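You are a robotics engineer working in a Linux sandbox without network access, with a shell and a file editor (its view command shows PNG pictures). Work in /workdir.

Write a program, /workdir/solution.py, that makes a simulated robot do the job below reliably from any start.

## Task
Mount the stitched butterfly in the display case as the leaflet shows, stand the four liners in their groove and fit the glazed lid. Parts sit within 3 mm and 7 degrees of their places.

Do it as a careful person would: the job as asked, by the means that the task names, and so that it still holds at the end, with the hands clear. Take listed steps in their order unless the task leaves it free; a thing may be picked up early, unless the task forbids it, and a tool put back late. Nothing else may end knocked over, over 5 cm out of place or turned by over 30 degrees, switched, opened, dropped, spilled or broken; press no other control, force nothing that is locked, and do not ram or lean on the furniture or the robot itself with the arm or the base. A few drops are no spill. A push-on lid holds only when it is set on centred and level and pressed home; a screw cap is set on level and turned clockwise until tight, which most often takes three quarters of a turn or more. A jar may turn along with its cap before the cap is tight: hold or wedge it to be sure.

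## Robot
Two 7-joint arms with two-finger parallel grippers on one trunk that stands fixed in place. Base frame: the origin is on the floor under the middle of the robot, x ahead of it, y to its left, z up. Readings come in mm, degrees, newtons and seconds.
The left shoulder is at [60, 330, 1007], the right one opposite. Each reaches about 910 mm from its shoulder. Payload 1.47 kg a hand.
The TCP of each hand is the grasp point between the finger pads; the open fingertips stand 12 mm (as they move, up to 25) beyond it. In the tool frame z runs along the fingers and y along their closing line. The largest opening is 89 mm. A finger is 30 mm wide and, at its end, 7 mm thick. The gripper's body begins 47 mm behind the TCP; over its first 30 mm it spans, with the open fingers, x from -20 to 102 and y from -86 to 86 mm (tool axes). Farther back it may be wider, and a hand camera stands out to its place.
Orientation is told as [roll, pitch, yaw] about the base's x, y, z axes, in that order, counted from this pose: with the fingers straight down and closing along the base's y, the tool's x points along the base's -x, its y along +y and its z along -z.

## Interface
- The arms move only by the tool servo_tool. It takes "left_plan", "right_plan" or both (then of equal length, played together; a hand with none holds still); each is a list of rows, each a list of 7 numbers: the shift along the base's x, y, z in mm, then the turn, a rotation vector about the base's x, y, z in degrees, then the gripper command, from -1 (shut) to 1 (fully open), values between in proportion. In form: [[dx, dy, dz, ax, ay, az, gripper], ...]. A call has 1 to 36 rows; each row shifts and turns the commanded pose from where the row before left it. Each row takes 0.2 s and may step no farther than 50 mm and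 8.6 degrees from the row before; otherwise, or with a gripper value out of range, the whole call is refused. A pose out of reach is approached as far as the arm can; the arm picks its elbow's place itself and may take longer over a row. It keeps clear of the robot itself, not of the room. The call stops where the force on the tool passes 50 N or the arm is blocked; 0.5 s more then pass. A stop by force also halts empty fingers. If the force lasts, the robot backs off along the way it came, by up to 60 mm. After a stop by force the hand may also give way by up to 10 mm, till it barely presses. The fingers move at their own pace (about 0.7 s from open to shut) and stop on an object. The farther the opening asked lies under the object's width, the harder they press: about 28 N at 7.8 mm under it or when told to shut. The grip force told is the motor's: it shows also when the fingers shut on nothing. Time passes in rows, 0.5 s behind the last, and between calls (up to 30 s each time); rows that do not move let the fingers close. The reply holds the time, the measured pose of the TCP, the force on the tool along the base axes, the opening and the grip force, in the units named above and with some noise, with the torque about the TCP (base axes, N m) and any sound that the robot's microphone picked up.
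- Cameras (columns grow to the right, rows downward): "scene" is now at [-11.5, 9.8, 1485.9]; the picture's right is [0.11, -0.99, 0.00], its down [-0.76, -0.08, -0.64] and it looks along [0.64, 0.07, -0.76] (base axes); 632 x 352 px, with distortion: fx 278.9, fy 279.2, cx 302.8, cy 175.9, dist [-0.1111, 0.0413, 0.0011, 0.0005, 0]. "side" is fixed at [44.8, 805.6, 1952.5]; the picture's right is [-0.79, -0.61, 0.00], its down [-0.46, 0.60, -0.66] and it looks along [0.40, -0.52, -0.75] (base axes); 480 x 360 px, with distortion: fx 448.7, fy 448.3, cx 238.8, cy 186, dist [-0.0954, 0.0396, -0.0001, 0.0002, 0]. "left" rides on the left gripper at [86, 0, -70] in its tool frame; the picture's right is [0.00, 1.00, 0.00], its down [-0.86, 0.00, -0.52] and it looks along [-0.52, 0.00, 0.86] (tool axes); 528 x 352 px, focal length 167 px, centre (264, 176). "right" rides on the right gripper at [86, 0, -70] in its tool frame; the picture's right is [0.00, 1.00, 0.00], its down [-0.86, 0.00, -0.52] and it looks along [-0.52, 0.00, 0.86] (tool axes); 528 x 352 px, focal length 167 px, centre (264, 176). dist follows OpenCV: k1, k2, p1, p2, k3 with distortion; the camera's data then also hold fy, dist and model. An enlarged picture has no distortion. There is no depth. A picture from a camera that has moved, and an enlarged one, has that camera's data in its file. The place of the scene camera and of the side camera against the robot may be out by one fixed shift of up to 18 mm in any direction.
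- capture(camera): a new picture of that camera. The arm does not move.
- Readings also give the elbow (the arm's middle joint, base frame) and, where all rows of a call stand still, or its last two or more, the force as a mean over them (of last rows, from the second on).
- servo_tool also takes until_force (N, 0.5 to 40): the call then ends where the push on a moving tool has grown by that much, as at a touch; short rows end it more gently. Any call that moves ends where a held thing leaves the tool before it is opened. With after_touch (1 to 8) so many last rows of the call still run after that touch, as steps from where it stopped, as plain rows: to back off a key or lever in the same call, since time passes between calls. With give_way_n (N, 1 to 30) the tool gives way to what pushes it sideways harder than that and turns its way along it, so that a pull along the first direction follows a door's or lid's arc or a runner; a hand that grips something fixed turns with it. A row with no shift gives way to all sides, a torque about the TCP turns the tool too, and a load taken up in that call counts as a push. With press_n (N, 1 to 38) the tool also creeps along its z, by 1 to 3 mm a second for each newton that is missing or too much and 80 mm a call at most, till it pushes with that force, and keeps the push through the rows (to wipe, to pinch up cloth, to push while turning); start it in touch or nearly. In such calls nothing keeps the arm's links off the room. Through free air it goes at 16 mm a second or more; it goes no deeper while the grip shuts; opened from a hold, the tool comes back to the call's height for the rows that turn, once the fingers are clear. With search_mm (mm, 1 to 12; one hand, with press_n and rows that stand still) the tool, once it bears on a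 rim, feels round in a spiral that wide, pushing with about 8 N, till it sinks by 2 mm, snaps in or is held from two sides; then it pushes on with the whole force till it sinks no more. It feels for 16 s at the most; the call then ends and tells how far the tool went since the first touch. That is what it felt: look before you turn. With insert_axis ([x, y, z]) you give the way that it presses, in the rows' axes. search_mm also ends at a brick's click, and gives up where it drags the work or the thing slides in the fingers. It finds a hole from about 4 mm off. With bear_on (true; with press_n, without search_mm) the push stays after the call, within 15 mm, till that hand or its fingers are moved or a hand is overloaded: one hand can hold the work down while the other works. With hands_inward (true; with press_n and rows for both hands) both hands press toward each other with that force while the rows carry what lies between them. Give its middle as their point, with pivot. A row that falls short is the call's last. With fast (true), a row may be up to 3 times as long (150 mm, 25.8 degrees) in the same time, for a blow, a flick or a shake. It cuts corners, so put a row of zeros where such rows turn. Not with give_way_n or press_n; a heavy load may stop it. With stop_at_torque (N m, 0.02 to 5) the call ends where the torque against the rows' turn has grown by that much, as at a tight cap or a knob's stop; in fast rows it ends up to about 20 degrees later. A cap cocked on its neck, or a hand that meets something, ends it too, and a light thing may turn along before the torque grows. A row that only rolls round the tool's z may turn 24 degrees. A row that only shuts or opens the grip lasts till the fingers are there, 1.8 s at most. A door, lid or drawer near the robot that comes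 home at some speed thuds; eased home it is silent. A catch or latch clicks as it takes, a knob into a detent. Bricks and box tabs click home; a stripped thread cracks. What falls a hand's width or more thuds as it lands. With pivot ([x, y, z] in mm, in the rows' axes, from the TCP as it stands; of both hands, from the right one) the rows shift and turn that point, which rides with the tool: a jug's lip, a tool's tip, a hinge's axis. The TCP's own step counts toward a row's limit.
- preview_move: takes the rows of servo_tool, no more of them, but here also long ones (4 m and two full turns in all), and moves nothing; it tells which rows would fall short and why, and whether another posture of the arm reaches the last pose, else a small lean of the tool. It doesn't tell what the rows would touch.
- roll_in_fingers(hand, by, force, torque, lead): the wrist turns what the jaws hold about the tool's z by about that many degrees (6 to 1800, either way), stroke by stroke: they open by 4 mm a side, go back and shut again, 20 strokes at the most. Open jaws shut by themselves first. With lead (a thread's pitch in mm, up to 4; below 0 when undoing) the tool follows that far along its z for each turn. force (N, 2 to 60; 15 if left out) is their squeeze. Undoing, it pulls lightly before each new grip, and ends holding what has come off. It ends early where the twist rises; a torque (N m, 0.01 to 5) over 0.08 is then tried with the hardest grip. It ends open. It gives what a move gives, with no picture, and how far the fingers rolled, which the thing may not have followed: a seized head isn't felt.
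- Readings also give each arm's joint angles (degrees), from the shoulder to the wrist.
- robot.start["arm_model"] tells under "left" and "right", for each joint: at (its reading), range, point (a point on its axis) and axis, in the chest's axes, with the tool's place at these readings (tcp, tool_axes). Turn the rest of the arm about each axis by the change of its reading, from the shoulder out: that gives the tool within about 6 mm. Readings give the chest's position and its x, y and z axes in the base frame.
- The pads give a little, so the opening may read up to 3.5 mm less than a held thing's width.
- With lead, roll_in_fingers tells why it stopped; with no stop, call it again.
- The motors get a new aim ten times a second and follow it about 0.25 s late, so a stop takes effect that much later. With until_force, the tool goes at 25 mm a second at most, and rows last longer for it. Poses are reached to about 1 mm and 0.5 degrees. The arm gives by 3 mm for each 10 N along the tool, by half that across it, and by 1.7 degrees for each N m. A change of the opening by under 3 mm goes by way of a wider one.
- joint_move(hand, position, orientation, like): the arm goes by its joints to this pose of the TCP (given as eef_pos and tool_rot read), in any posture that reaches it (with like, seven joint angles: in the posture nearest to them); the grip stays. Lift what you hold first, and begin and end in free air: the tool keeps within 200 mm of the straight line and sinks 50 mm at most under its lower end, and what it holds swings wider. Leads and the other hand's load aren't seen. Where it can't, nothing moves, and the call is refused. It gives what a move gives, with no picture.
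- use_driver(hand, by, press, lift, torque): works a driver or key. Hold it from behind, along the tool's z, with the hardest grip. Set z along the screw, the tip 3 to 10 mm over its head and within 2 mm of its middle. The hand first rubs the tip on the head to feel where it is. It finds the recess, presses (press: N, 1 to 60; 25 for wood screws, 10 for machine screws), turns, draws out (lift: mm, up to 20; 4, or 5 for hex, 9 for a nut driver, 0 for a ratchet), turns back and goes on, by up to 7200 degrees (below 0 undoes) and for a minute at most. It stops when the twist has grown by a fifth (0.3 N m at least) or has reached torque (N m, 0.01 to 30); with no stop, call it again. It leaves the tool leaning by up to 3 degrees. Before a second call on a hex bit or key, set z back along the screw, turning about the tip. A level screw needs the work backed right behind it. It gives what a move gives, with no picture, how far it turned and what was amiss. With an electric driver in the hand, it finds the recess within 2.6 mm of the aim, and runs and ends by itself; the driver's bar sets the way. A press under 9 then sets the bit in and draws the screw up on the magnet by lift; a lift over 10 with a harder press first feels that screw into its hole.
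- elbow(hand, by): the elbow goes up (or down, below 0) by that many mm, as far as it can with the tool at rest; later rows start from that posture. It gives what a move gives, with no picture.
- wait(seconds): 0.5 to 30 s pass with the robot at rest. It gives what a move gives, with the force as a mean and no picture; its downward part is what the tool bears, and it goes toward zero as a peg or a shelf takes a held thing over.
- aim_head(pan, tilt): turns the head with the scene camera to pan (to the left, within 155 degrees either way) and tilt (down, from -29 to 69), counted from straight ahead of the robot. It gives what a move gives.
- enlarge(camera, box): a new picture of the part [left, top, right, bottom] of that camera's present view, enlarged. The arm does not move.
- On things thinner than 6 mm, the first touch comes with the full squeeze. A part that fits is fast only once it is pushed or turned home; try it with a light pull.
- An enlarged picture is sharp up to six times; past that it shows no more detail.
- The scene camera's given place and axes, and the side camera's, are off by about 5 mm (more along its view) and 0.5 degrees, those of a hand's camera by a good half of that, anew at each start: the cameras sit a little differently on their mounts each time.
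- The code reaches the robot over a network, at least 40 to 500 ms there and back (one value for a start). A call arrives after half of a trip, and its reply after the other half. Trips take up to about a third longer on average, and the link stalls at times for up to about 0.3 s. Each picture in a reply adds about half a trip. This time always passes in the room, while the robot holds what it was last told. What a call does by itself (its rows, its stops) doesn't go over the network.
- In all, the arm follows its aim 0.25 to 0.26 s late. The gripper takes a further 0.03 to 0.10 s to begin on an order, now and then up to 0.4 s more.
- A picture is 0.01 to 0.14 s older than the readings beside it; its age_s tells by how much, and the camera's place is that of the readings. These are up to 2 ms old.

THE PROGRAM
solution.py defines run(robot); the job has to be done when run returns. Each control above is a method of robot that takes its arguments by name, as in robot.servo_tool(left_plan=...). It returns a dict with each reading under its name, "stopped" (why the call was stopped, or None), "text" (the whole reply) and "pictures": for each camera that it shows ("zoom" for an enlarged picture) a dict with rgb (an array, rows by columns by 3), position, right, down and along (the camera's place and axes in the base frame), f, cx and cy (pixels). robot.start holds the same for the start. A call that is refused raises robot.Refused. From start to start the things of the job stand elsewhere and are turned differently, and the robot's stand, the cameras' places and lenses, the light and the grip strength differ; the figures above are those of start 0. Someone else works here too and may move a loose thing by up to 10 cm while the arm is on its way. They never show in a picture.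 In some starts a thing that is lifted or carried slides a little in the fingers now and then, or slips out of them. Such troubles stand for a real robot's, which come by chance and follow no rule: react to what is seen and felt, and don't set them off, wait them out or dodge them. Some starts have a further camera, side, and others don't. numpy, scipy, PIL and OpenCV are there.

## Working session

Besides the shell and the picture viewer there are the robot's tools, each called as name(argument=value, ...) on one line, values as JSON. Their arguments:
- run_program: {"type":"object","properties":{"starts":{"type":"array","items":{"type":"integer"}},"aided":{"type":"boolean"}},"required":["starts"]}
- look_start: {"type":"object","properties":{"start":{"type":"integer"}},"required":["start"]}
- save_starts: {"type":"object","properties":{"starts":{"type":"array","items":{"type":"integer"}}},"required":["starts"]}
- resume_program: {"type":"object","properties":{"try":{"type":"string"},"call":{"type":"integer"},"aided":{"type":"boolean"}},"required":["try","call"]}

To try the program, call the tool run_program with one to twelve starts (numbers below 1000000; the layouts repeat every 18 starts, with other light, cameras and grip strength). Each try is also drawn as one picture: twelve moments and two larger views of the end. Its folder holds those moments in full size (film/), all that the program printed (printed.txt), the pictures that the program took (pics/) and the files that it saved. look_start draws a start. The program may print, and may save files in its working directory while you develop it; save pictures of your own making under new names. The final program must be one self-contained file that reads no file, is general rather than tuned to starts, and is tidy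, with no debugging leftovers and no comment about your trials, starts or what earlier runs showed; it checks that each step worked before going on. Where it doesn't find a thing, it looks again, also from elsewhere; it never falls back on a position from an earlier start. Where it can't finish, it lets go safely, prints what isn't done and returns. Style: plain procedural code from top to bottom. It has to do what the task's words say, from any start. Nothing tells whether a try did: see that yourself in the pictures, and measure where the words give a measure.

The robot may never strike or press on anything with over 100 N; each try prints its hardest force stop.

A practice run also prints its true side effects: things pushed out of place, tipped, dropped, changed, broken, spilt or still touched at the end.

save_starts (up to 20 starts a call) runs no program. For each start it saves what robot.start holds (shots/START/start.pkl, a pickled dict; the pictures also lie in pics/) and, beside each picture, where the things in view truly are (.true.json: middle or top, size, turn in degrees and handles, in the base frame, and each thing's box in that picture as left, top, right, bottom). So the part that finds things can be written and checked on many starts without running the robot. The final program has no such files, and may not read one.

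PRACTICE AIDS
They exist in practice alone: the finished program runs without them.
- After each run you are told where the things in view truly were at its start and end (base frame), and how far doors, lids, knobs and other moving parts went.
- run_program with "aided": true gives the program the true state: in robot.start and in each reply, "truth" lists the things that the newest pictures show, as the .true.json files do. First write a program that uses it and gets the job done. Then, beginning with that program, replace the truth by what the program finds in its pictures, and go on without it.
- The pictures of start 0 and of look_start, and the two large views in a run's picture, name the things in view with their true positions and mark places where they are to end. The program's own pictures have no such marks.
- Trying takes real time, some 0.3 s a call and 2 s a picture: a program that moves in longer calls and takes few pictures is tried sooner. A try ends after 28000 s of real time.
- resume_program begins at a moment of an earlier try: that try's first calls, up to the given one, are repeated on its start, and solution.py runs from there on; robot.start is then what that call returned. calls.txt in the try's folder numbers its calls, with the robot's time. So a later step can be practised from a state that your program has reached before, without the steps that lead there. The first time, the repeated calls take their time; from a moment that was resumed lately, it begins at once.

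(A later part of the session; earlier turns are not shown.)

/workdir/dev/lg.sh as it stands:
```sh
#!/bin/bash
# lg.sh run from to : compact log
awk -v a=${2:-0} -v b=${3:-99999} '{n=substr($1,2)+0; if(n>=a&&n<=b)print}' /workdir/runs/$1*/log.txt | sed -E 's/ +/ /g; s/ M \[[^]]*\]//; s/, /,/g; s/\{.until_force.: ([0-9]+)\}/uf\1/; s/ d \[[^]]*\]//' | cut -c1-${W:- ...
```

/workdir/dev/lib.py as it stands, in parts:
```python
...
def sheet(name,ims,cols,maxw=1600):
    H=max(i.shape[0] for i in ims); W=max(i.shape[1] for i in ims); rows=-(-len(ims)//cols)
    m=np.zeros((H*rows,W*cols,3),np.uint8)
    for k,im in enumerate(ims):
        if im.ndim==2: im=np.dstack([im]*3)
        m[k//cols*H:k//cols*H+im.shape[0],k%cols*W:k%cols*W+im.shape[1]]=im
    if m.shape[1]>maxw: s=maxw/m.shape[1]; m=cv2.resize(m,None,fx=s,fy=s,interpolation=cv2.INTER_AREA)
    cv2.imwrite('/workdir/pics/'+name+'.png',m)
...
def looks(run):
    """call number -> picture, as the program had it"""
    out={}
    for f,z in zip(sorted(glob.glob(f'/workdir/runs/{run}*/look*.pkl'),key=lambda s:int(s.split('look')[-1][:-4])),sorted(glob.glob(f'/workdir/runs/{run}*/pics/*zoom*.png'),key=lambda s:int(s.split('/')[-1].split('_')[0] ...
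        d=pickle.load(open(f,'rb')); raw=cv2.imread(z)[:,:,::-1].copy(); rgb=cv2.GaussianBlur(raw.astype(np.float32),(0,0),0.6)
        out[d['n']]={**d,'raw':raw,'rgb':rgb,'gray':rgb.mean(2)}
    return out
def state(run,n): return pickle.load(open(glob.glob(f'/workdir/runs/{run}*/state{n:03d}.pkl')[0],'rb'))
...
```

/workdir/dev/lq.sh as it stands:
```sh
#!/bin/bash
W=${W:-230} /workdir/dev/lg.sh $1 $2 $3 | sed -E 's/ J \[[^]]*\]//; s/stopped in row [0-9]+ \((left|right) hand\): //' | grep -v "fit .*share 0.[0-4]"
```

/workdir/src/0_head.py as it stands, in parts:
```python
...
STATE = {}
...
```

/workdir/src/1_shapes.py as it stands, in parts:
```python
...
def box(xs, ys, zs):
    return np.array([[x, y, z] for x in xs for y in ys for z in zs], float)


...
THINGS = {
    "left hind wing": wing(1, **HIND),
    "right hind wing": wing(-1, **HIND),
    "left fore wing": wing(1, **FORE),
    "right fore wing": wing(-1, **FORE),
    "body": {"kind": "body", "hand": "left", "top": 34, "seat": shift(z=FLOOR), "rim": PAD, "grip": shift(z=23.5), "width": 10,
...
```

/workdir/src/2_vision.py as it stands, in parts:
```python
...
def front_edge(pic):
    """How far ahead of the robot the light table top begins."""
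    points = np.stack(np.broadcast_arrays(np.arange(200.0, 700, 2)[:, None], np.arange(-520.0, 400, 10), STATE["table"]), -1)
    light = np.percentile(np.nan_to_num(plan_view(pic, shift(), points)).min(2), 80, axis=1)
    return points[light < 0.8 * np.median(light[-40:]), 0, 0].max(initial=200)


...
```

run_program(starts=[1,3,5,8], aided=true)

```text
start 1: the program ran to its end; ended at 289 s after 160 calls; force stops 0; side effects: none; picture: runs/016_start1/film.png
truly, at the start (base frame, mm): display case middle [737.0, -51.0, 756.0], turned -89.0 degrees; hind wing middle [540.0, 151.0, 755.0], turned -94.0 degrees; fore wing middle [633.0, 160.0, 759.0], turned -94.0 degrees; hind wing middle [548.0, 283.0, 755.0], turned -94.0 degrees; fore wing middle [639.0, 262.0, 759.0], turned -94.0 degrees; butterfly body middle [547.0, 217.0, 763.0], turned -94.0 degrees; long liner middle [613.0, -69.0, 763.0], turned -90.0 degrees; long liner middle [577.0, -69.0, 763.0], turned -90.0 degrees; short liner middle [541.0, -69.0, 763.0], turned -90.0 degrees; short liner middle [505.0, -69.0, 763.0], turned -90.0 degrees; glazed lid middle [617.0, -308.0, 754.0], turned 100.0 degrees; wing board middle [590.0, 214.0, 747.0], turned -94.0 degrees; liner block middle [559.0, -69.0, 747.0], turned -90.0 degrees
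truly, at the end (base frame, mm): display case middle [557.0, -77.0, 756.0], turned -89.0 degrees; hind wing middle [540.0, 151.0, 755.0], turned -94.0 degrees; fore wing middle [633.0, 160.0, 759.0], turned -95.0 degrees; hind wing middle [548.0, 283.0, 755.0], turned -94.0 degrees; fore wing middle [618.0, 214.0, 766.0], turned -91.0 degrees; butterfly body middle [547.0, 217.0, 763.0], turned -94.0 degrees; long liner middle [612.0, -292.0, 763.0], turned -89.0 degrees; long liner middle [576.0, -293.0, 763.0], turned -89.0 degrees; short liner middle [540.0, -295.0, 763.0], turned -90.0 degrees; short liner middle [504.0, -294.0, 763.0], turned -89.0 degrees; glazed lid middle [578.0, -524.0, 754.0], turned 99.0 degrees; wing board middle [590.0, 214.0, 747.0], turned -94.0 degrees; embroidery hoop middle [804.0, 238.0, 744.0], turned -20.0 degrees; lint roller middle [760.0, 460.0, 766.0], turned -85.0 degrees; sponge middle [850.0, 410.0, 756.0]; liner block middle [558.0, -294.0, 747.0], turned -89.0 degrees
calls 160 real 523 sim 288.8 mounted 0

start 3: the program ran to its end; ended at 388 s after 249 calls; force stops 0; side effects: none; picture: runs/016_start3/film.png
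truly, at the start (base frame, mm): display case middle [731.0, -27.0, 756.0], turned -90.0 degrees; hind wing middle [538.0, 122.0, 755.0], turned -83.0 degrees; fore wing middle [628.0, 148.0, 759.0], turned -83.0 degrees; hind wing middle [523.0, 254.0, 755.0], turned -83.0 degrees; fore wing middle [616.0, 249.0, 759.0], turned -83.0 degrees; butterfly body middle [534.0, 188.0, 763.0], turned -83.0 degrees; long liner middle [608.0, -50.0, 763.0], turned -97.0 degrees; long liner middle [572.0, -46.0, 763.0], turned -97.0 degrees; short liner middle [536.0, -41.0, 763.0], turned -97.0 degrees; short liner middle [501.0, -36.0, 763.0], turned -97.0 degrees; glazed lid middle [599.0, -339.0, 754.0], turned -109.0 degrees; wing board middle [576.0, 193.0, 747.0], turned -83.0 degrees; liner block middle [554.0, -43.0, 747.0], turned -97.0 degrees
truly, at the end (base frame, mm): display case middle [576.0, -51.0, 756.0], turned -90.0 degrees; hind wing middle [538.0, 122.0, 755.0], turned -83.0 degrees; fore wing middle [637.0, 138.0, 764.0], turned -77.0 degrees; hind wing middle [524.0, 219.0, 763.0], turned -84.0 degrees; fore wing middle [616.0, 249.0, 759.0], turned -83.0 degrees; butterfly body middle [555.0, 56.0, 755.0], turned -90.0 degrees; long liner middle [646.0, -177.0, 766.0], turned -91.0 degrees; long liner middle [520.0, -147.0, 777.0], turned -86.0 degrees; short liner middle [539.0, -272.0, 763.0], turned -96.0 degrees; short liner middle [498.0, -267.0, 764.0], turned -96.0 degrees; glazed lid middle [573.0, -346.0, 777.0], turned -108.0 degrees; wing board middle [577.0, 193.0, 747.0], turned -83.0 degrees; embroidery hoop middle [804.0, 238.0, 744.0], turned -20.0 degrees; lint roller middle [760.0, 460.0, 766.0], turned -85.0 degrees; butterfly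 leaflet middle [930.0, -35.0, 873.0], turned -90.0 degrees; liner block middle [555.0, -274.0, 747.0], turned -96.0 degrees
calls 249 real 719 sim 387.5 mounted 0

start 5: the program ran to its end; ended at 395 s after 264 calls; force stops 0; side effects: none; picture: runs/016_start5/film.png
truly, at the start (base frame, mm): display case middle [623.0, -95.0, 756.0], turned -90.0 degrees; hind wing middle [416.0, 78.0, 755.0], turned -88.0 degrees; fore wing middle [507.0, 96.0, 759.0], turned -88.0 degrees; hind wing middle [412.0, 210.0, 755.0], turned -88.0 degrees; fore wing middle [504.0, 198.0, 759.0], turned -88.0 degrees; butterfly body middle [417.0, 144.0, 763.0], turned -88.0 degrees; long liner middle [511.0, -79.0, 763.0], turned -92.0 degrees; long liner middle [475.0, -78.0, 763.0], turned -92.0 degrees; short liner middle [439.0, -77.0, 763.0], turned -92.0 degrees; short liner middle [403.0, -76.0, 763.0], turned -92.0 degrees; glazed lid middle [476.0, -320.0, 754.0], turned -17.0 degrees; wing board middle [460.0, 145.0, 747.0], turned -88.0 degrees; liner block middle [457.0, -78.0, 747.0], turned -92.0 degrees; embroidery hoop middle [704.0, 188.0, 744.0], turned -20.0 degrees; lint roller middle [660.0, 410.0, 766.0], turned -85.0 degrees
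truly, at the end (base frame, mm): display case middle [532.0, -103.0, 756.0], turned -90.0 degrees; hind wing middle [416.0, 78.0, 755.0], turned -88.0 degrees; fore wing middle [548.0, -25.0, 779.0], turned -84.0 degrees; hind wing middle [464.0, 27.0, 751.0], turned -85.0 degrees; fore wing middle [504.0, 198.0, 759.0], turned -88.0 degrees; butterfly body middle [496.0, -44.0, 759.0], turned -89.0 degrees; long liner middle [569.0, -238.0, 765.0], turned -94.0 degrees; long liner middle [498.0, -162.0, 771.0], turned -81.0 degrees; short liner middle [465.0, -238.0, 757.0], turned -44.0 degrees; short liner middle [454.0, -267.0, 762.0], turned -35.0 degrees; glazed lid middle [495.0, -412.0, 766.0], turned -36.0 degrees; wing board middle [460.0, 146.0, 747.0], turned -88.0 degrees; butterfly leaflet middle [830.0, -85.0, 873.0], turned -90.0 degrees; embroidery hoop middle [704.0, 188.0, 744.0], turned -20.0 degrees; liner block middle [456.0, -322.0, 747.0], turned -91.0 degrees; lint roller middle [660.0, 410.0, 766.0], turned -85.0 degrees
calls 264 real 703 sim 395.3 mounted 0

start 8: the program ran to its end; ended at 431 s after 266 calls; force stops 0; side effects: none; picture: runs/016_start8/film.png
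truly, at the start (base frame, mm): display case middle [680.0, -1.0, 756.0], turned -87.0 degrees; hind wing middle [512.0, 220.0, 755.0], turned -90.0 degrees; fore wing middle [605.0, 235.0, 759.0], turned -90.0 degrees; hind wing middle [513.0, 352.0, 755.0], turned -90.0 degrees; fore wing middle [605.0, 337.0, 759.0], turned -90.0 degrees; butterfly body middle [516.0, 286.0, 763.0], turned -90.0 degrees; long liner middle [558.0, 4.0, 763.0], turned -90.0 degrees; long liner middle [522.0, 4.0, 763.0], turned -90.0 degrees; short liner middle [486.0, 4.0, 763.0], turned -90.0 degrees; short liner middle [450.0, 4.0, 763.0], turned -90.0 degrees; glazed lid middle [539.0, -251.0, 754.0], turned -111.0 degrees; liner block middle [504.0, 4.0, 747.0], turned -90.0 degrees; wing board middle [559.0, 286.0, 747.0], turned -90.0 degrees
truly, at the end (base frame, mm): display case middle [594.0, -8.0, 756.0], turned -87.0 degrees; hind wing middle [511.0, 222.0, 755.0], turned -90.0 degrees; fore wing middle [609.0, 187.0, 765.0], turned -80.0 degrees; hind wing middle [544.0, 175.0, 760.0], turned -91.0 degrees; fore wing middle [603.0, 339.0, 759.0], turned -90.0 degrees; butterfly body middle [537.0, 170.0, 745.0], turned -90.0 degrees; long liner middle [614.0, -172.0, 761.0], turned -91.0 degrees; long liner middle [543.0, -153.0, 768.0], turned -89.0 degrees; short liner middle [552.0, -42.0, 769.0], turned -36.0 degrees; short liner middle [481.0, -199.0, 772.0], turned -71.0 degrees; glazed lid middle [533.0, -382.0, 763.0], turned -107.0 degrees; wing board middle [558.0, 288.0, 747.0], turned -90.0 degrees; embroidery hoop middle [754.0, 288.0, 744.0], turned -20.0 degrees; lint roller middle [710.0, 510.0, 766.0], turned -85.0 degrees; butterfly leaflet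 middle [880.0, 15.0, 873.0], turned -90.0 degrees; sponge middle [800.0, 460.0, 756.0]
calls 266 real 740 sim 430.5 mounted 0
```

```bash
cd /workdir/dev; grep -h "DROP\|UNF\|Traceback" ../runs/016_start*/log.txt; ./lq.sh 016_start1 65 100 | cut -c1-200 | head -60; cat > v1.py <<'E'
from lib import *
import re
ims=[]
for run in ('016_start3','016_start5','016_start8'):
    L=looks(run); drops=[(int(m[1]),m[2]) for m in re.finditer(r'\[(\d+)\] DROP ([a-z ]+)',open(f'/workdir/runs/{run}/log.txt').read())]
    for n,name in drops:
        if 'liner' in name:
            ks=[k for k in L if k>n][:6]
            ims+= [cv2.resize(L[ks[3]]['raw'][:,:,::-1],(528,352))]
sheet('drops',ims,3)
E
python3 v1.py
```

```text
[73] UNF the block isn't to be seen
[78] UNF the block isn't to be seen
[83] UNF the block isn't to be seen
[88] UNF the block isn't to be seen
[106] UNF the lid isn't to be seen
[122] UNF the body isn't to be seen
[133] UNF the left hind wing isn't to be seen
[147] DROP right fore wing 0.13 [626.45 203.99 760.  ]
[77] DROP far liner 0.56 [ 628.02 -151.07  760.  ]
[100] DROP near liner 0.57 [ 533.73 -136.39  760.  ]
[128] UNF the block isn't to be seen
[144] UNF the block isn't to be seen
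[154] DROP lid 0.36 [ 502.44 -334.67  760.  ]
[181] DROP body 0.57 [559.52  46.01 760.  ]
[209] DROP right hind wing 0.11 [534.96 207.77 760.  ]
[236] DROP left fore wing 0.05 [622.64 131.42 760.  ]
[79] DROP far liner 0.54 [ 560.18 -197.51  759.8 ]
[101] DROP near liner 0.7 [ 467.69 -161.16  759.8 ]
[123] DROP left liner 0.31 [ 467.05 -226.25  759.8 ]
[145] DROP right liner 0.62 [ 483.69 -235.54  759.8 ]
[167] DROP lid 0.31 [ 451.54 -459.76  759.8 ]
[194] DROP body 0.7 [502.36 -37.12 759.8 ]
[221] DROP right hind wing 0.51 [472.89  26.96 759.8 ]
[250] DROP left fore wing 0.75 [539.06 -23.77 759.8 ]
[81] DROP far liner 0.33 [ 597.81 -140.66  760.2 ]
[104] DROP near liner 0.28 [ 524.64 -152.34  760.2 ]
[126] DROP left liner 0.58 [551.3  -38.85 760.2 ]
[151] DROP right liner 0.22 [ 489.61 -191.97  760.2 ]
[173] DROP lid 0.19 [ 457.03 -358.2   760.2 ]
[200] DROP body 0.38 [547.93 174.94 760.2 ]
[226] DROP right hind wing 0.51 [550.83 152.89 760.2 ]
[253] DROP left fore wing 0.16 [602.83 194.13 760.2 ]
[65] . joint_move [-21.8,-31.3,1.2,137.0,0.8,74.3,-21.0] (359.8,439.9,1019.7|-90.0,0.1) t 135.9
[66] fit case [66] (556.6,-76.4,740.0|-88.9,0.0) share 0.93
[68] > find_large block right [ 557.74 -292.93 740. ]
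[69] . r 6 [ 116.5 147.1 -103.3] g89 (476.0,-292.3,916.0|-89.9,17.8) F [0.1,-0.1,0.5] w 89.0 0.2
[71] . joint_move [-21.3,-31.4,0.9,137.0,0.5,74.2,-20.7] (360.2,-440.4,1020.3|-90.0,0.2) t 142.2
[73] UNF the block isn't to be seen
[73] > find_large block right [ 557.74 -292.93 740. ]
[74] . r 6 [ 116.2 147.6 -103.6] g89 (475.8,-293.0,916.5|-90.2,17.8) F [0.7,0.2,0.0] w 89.0 0.0
[76] . joint_move [-20.6,-31.5,0.5,137.1,0.5,74.2,-20.6] (360.3,-438.8,1020.0|-89.8,0.3) t 152.8
[78] UNF the block isn't to be seen
[78] > find_large block right [ 557.74 -292.93 740. ]
[79] . r 6 [ 116.1 146. -103.3] g89 (475.4,-294.7,916.7|-90.3,17.6) F [0.4,0.2,-0.4] w 89.0 0.0
[81] . joint_move [-20.3,-31.1,0.3,136.8,0.0,74.5,-20.2] (360.3,-439.7,1020.4|-89.9,0.2) t 163.9
[83] UNF the block isn't to be seen
[83] > find_large block right [ 557.74 -292.93 740. ]
[84] . r 6 [ 116.1 146.9 -103.7] g89 (475.6,-292.8,917.9|-90.3,17.9) F [0.1,0.4,-0.7] w 89.0 0.2
[86] . joint_move [-19.9,-31.3,-0.3,137.0,0.0,74.2,-20.1] (360.2,-440.0,1020.1|-90.0,0.2) t 172.7
[88] UNF the block isn't to be seen
[88] > find_large lid right [ 576.83 -523.46 740. ]
[89] . r 6 [ 135.3 -83.4 -103.4] g89 (495.6,-523.7,916.5|-89.9,17.7) F [1.2,-0.7,0.2] w 88.6 0.1
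[91] . joint_move [-21.3,-31.4,1.1,137.1,0.5,74.0,-20.6] (360.5,-439.6,1019.9|-89.9,0.2) t 180.9
[93] . r 8 [ 282.1 -60.3 -103.2] g89 (641.9,-500.2,918.7|-90.1,17.9) F [1.0,-0.1,0.7] w 89.0 0.0
[95] . r 5 [-75.3 156.3 -2. ] g89 (566.6,-343.5,915.2|-90.1,17.8) F [-0.1,0.5,-0.2] w 89.0 0.2
[97] . r 8 [ 56. 267.6 1.5] g89 (622.3,-75.8,916.3|-89.7,18.1) F [-0.3,-0.8,0.0] w 89.0 0.1
[99] . joint_move [-21.6,-31.5,1.3,137.2,0.5,74.1,-20.5] (359.7,-440.0,1019.7|-90.1,0.3) t 194.4
```

View /workdir/pics/drops.png

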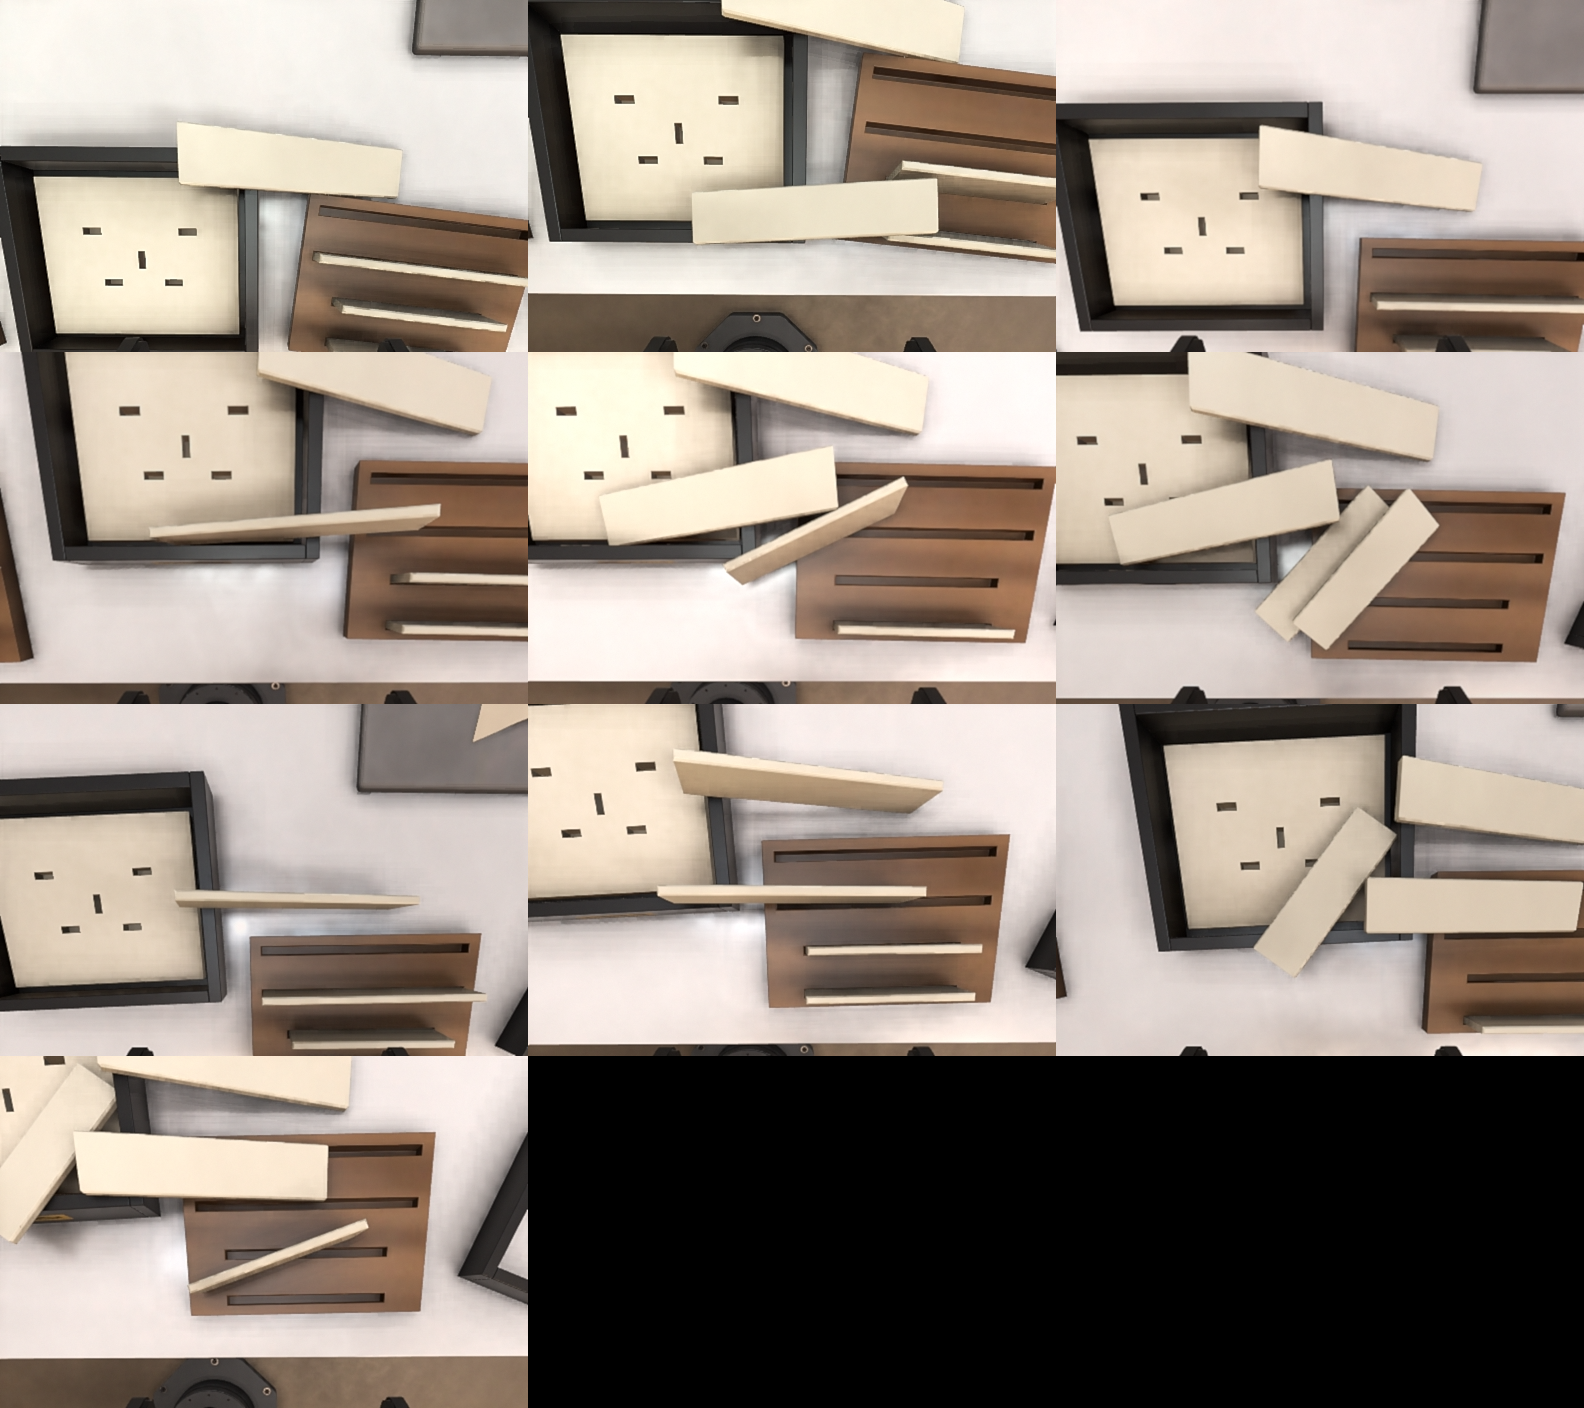

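```bash
cd /workdir/dev; cat > v2.py <<'E'
from lib import *
L=looks('016_start1'); STATE['table']=740
ims=[]
for k,p in L.items():
    if p['camera']=='scene' and k<80:
        print(k, front_edge(p)); ims.append(p['raw'][:,:,::-1])
sheet('a',ims[:4],2)
for run in sorted(glob.glob('/workdir/runs/01[3-6]_*')):
    L=looks(os.path.basename(run)); print(os.path.basename(run),[(k,front_edge(p)) for k,p in L.items() if p['camera']=='scene' and p['f']<600][:6], state(os.path.basename(run),4)['table'])
E
python3 v2.py
```

```text
5 450.0
66 646.0
67 634.0
68 646.0
72 634.0
73 634.0
77 634.0
78 634.0Traceback (most recent call last):
  File "/workdir/dev/v2.py", line 9, in <module>
    L=looks(os.path.basename(run)); print(os.path.basename(run),[(k,front_edge(p)) for k,p in L.items() if p['camera']=='scene' and p['f']<600][:6], state(os.path.basename(run),4)['table'])
                                                                                                                                                     ~~~~~^^^^^^^^^^^^^^^^^^^^^^^^^
  File "/workdir/dev/lib.py", line 71, in state
    def state(run,n): return pickle.load(open(glob.glob(f'/workdir/runs/{run}*/state{n:03d}.pkl')[0],'rb'))
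                                              ~~~~~~~~~~~~~~~~~~~~~~~~~~~~~~~~~~~~~~~~~~~~~~~~~~~^^^
IndexError: list index out of range
```

View /workdir/pics/a.png

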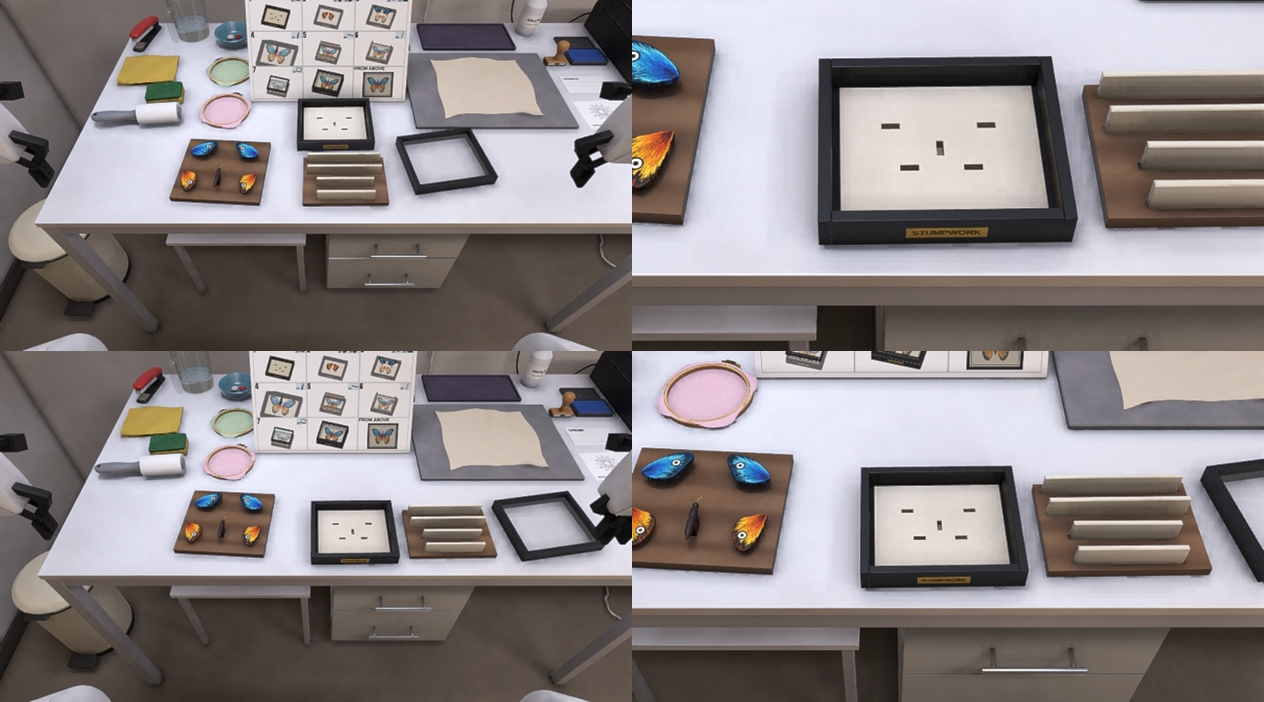

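```bash
cd /workdir/dev; cat > v1.py <<'E'
from lib import *
import re
ims=[]
for run in ('016_start1','016_start3','016_start5','016_start8'):
    txt=open(f'/workdir/runs/{run}/log.txt').read()
    L=looks(run); drops=[(int(m[1]),m[2]) for m in re.finditer(r'\[(\d+)\] DROP ([a-z ]+)',txt)]
    for n,name in drops:
        ks=[k for k in L if k>n][:6]
        print(run,name,[m for k in ks for l in txt.split('\n') if l.startswith(f'[{k}]') and ' T ' in l for m in re.findall(r'([a-z ]+\[[^]]*\]y-?\d+t\d+)',l) if not m.endswith('t0')])
        if 'liner' not in name:
            ims+= [cv2.resize(L[ks[3]]['raw'][:,:,::-1],(396,264),interpolation=cv2.INTER_AREA)]
sheet('drops',ims,4)
E
python3 v1.py
```

```text
016_start1 right fore wing  [' fore wing[618, 214, 766]y-91t45']
016_start3 far liner  [' long liner[646, -177, 766]y-91t90']
016_start3 near liner  [' long liner[518, -150, 779]y-87t80', ' short liner[539, -273, 764]y-96t11', ' short liner[499, -268, 764]y-96t11']
016_start3 lid  [' long liner[520, -147, 777]y-86t83', ' short liner[539, -272, 763]y-96t11', ' short liner[498, -267, 764]y-96t11', ' glazed lid[573, -346, 777]y-108t11']
016_start3 body  [' butterfly body[555, 56, 755]y-90t29']
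016_start3 right hind wing  [' hind wing[524, 219, 763]y-84t23']
016_start3 left fore wing  [' fore wing[637, 138, 764]y-77t53']
016_start5 far liner  [' long liner[569, -238, 765]y-94t91']
016_start5 near liner  [' long liner[470, -172, 788]y-88t11']
016_start5 left liner  [' long liner[490, -169, 772]y-83t91', ' short liner[467, -239, 772]y-65t15']
016_start5 right liner  [' long liner[498, -162, 771]y-81t91', ' short liner[465, -238, 757]y-44t90', ' short liner[459, -267, 761]y-41t77']
016_start5 lid  [' short liner[454, -267, 762]y-35t73', ' glazed lid[495, -412, 766]y-36t6']
016_start5 body  [' butterfly body[496, -44, 759]y-89t87']
016_start5 right hind wing  [' hind wing[464, 27, 751]y-85t42']
016_start5 left fore wing  [' fore wing[548, -25, 779]y-84t78']
016_start8 far liner  [' long liner[594, -166, 777]y-89t13']
016_start8 near liner  [' long liner[525, -154, 784]y-89t8']
016_start8 left liner  [' long liner[614, -172, 761]y-91t91', ' long liner[543, -153, 768]y-89t90', ' short liner[552, -42, 769]y-36t97']
016_start8 right liner  []
016_start8 lid  [' glazed lid[533, -382, 763]y-107t4']
016_start8 body  [' butterfly body[537, 169, 748]y90t102']
016_start8 right hind wing  [' hind wing[544, 175, 760]y-91t31', ' butterfly body[537, 170, 745]y-90t87']
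016_start8 left fore wing  [' fore wing[609, 187, 765]y-80t75']
```

View /workdir/pics/drops.png

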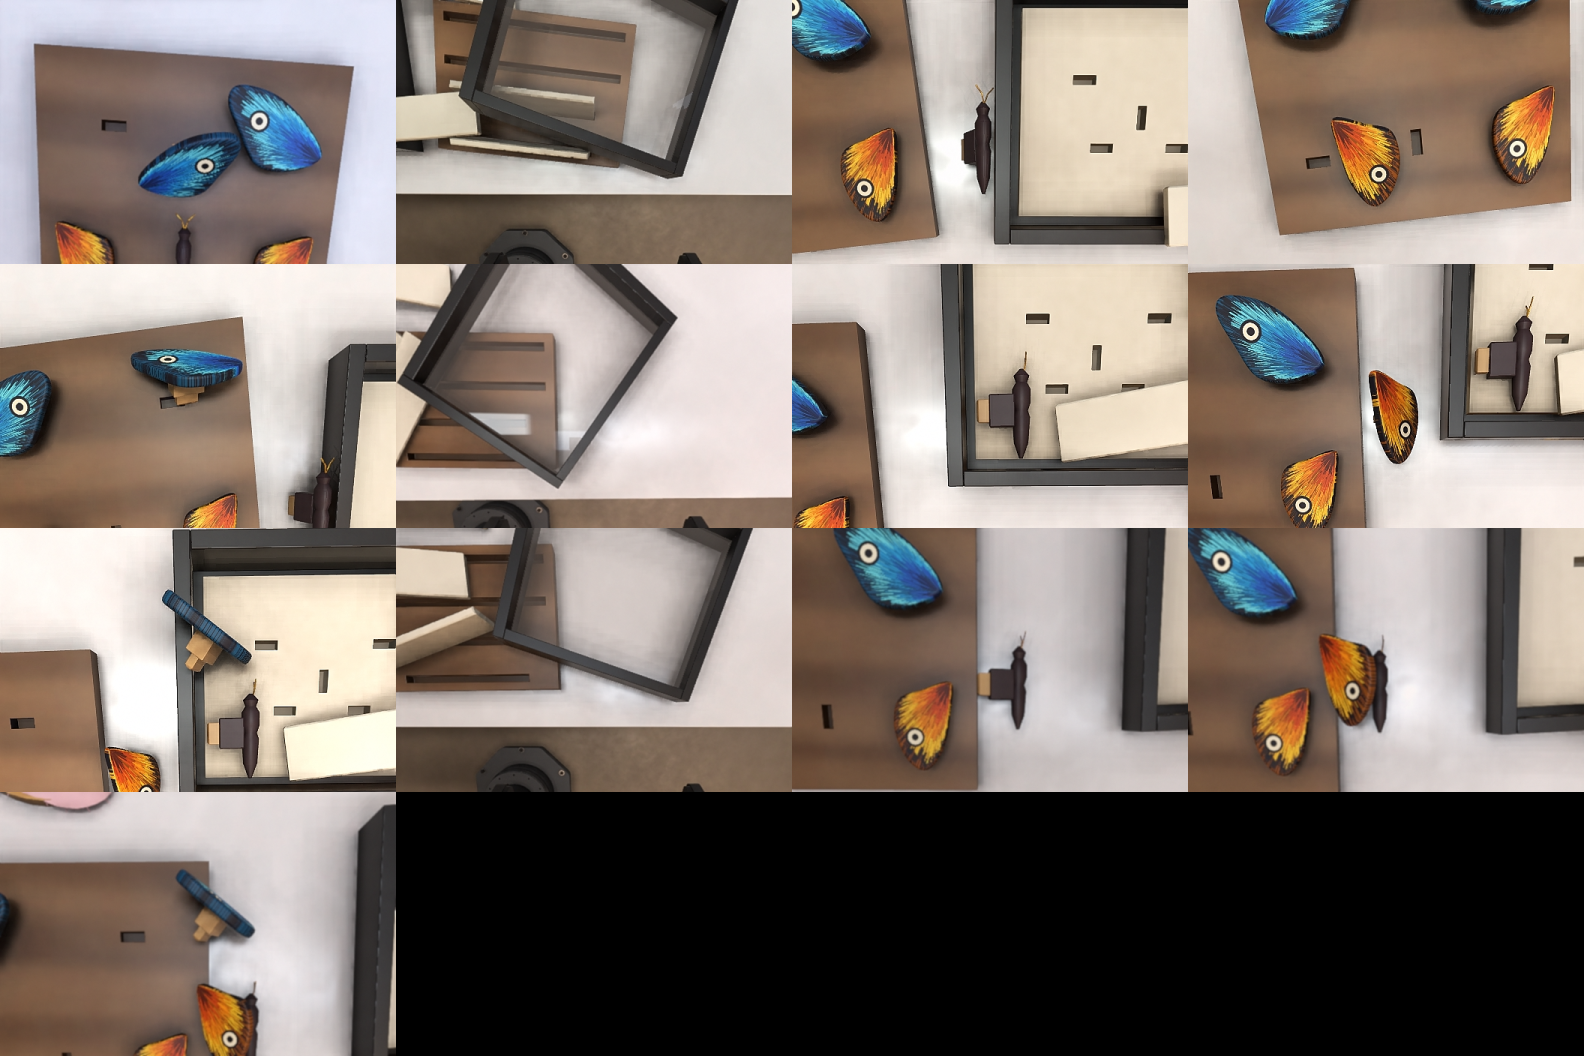

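```bash
cd /workdir/dev; cat > drops.py <<'E'
from lib import *
import re, time
def cases(kind,runs=('016_start1','016_start3','016_start5','016_start8')):
    for run in runs:
        txt=open(f'/workdir/runs/{run}/log.txt').read(); L=looks(run)
        for m in re.finditer(r'\[(\d+)\] DROP ([a-z ]+) [\d.]+ \[([^]]*)\]',txt):
            n,name=int(m[1]),m[2]
            if kind in name:
                ks=[k for k in L if k>n][:6]; STATE['table']=740; STATE['edge']=350
                yield run,name,np.array(m[3].split(),float),[L[k] for k in ks],L,n
E
cat > t1.py <<'E'
from drops import *
def panels(name, pic):
    face = box((-THINGS[name]["length"] / 2, THINGS[name]["length"] / 2), [0], (0, 37))[[0, 1, 3, 2]]
    smooth = cv2.GaussianBlur(pic["rgb"], (0, 0), 0.8)
    slope = np.hypot(*np.gradient(smooth, axis=(0, 1))).max(2)
    for limit in (1, 1.5, 2.2, 3.5, 6):
        plain = cv2.morphologyEx(np.uint8(slope < limit), cv2.MORPH_OPEN, np.ones((5, 5)))
        for contour in cv2.findContours(plain, cv2.RETR_LIST, cv2.CHAIN_APPROX_NONE)[0]:
            rim = cv2.convexHull(contour)
            if cv2.contourArea(contour) < max(1500, 0.85 * cv2.contourArea(rim)): continue
            quad = cv2.approxPolyN(rim, 4) if hasattr(cv2,'approxPolyN') and len(rim)>4 else cv2.approxPolyDP(rim, 0.025 * cv2.arcLength(rim, True), True)
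            quad = quad.reshape(-1,2).astype(float)
            if len(quad) != 4: continue
            yield limit,quad
print(cv2.__version__)
ims=[]
for run,name,spot,P,L,n in list(cases('liner')):
    for p in P[2:]:
        im=p['raw'][:,:,::-1].copy()
        for limit,q in panels(name,p): cv2.polylines(im,[q.astype(np.int32)],True,(0,int(255-40*limit),int(40*limit)),1)
        ims.append(cv2.resize(im,(396,264),interpolation=cv2.INTER_AREA))
sheet('a',ims[:24],4)
E
python3 t1.py
```

```text
4.12.0
```

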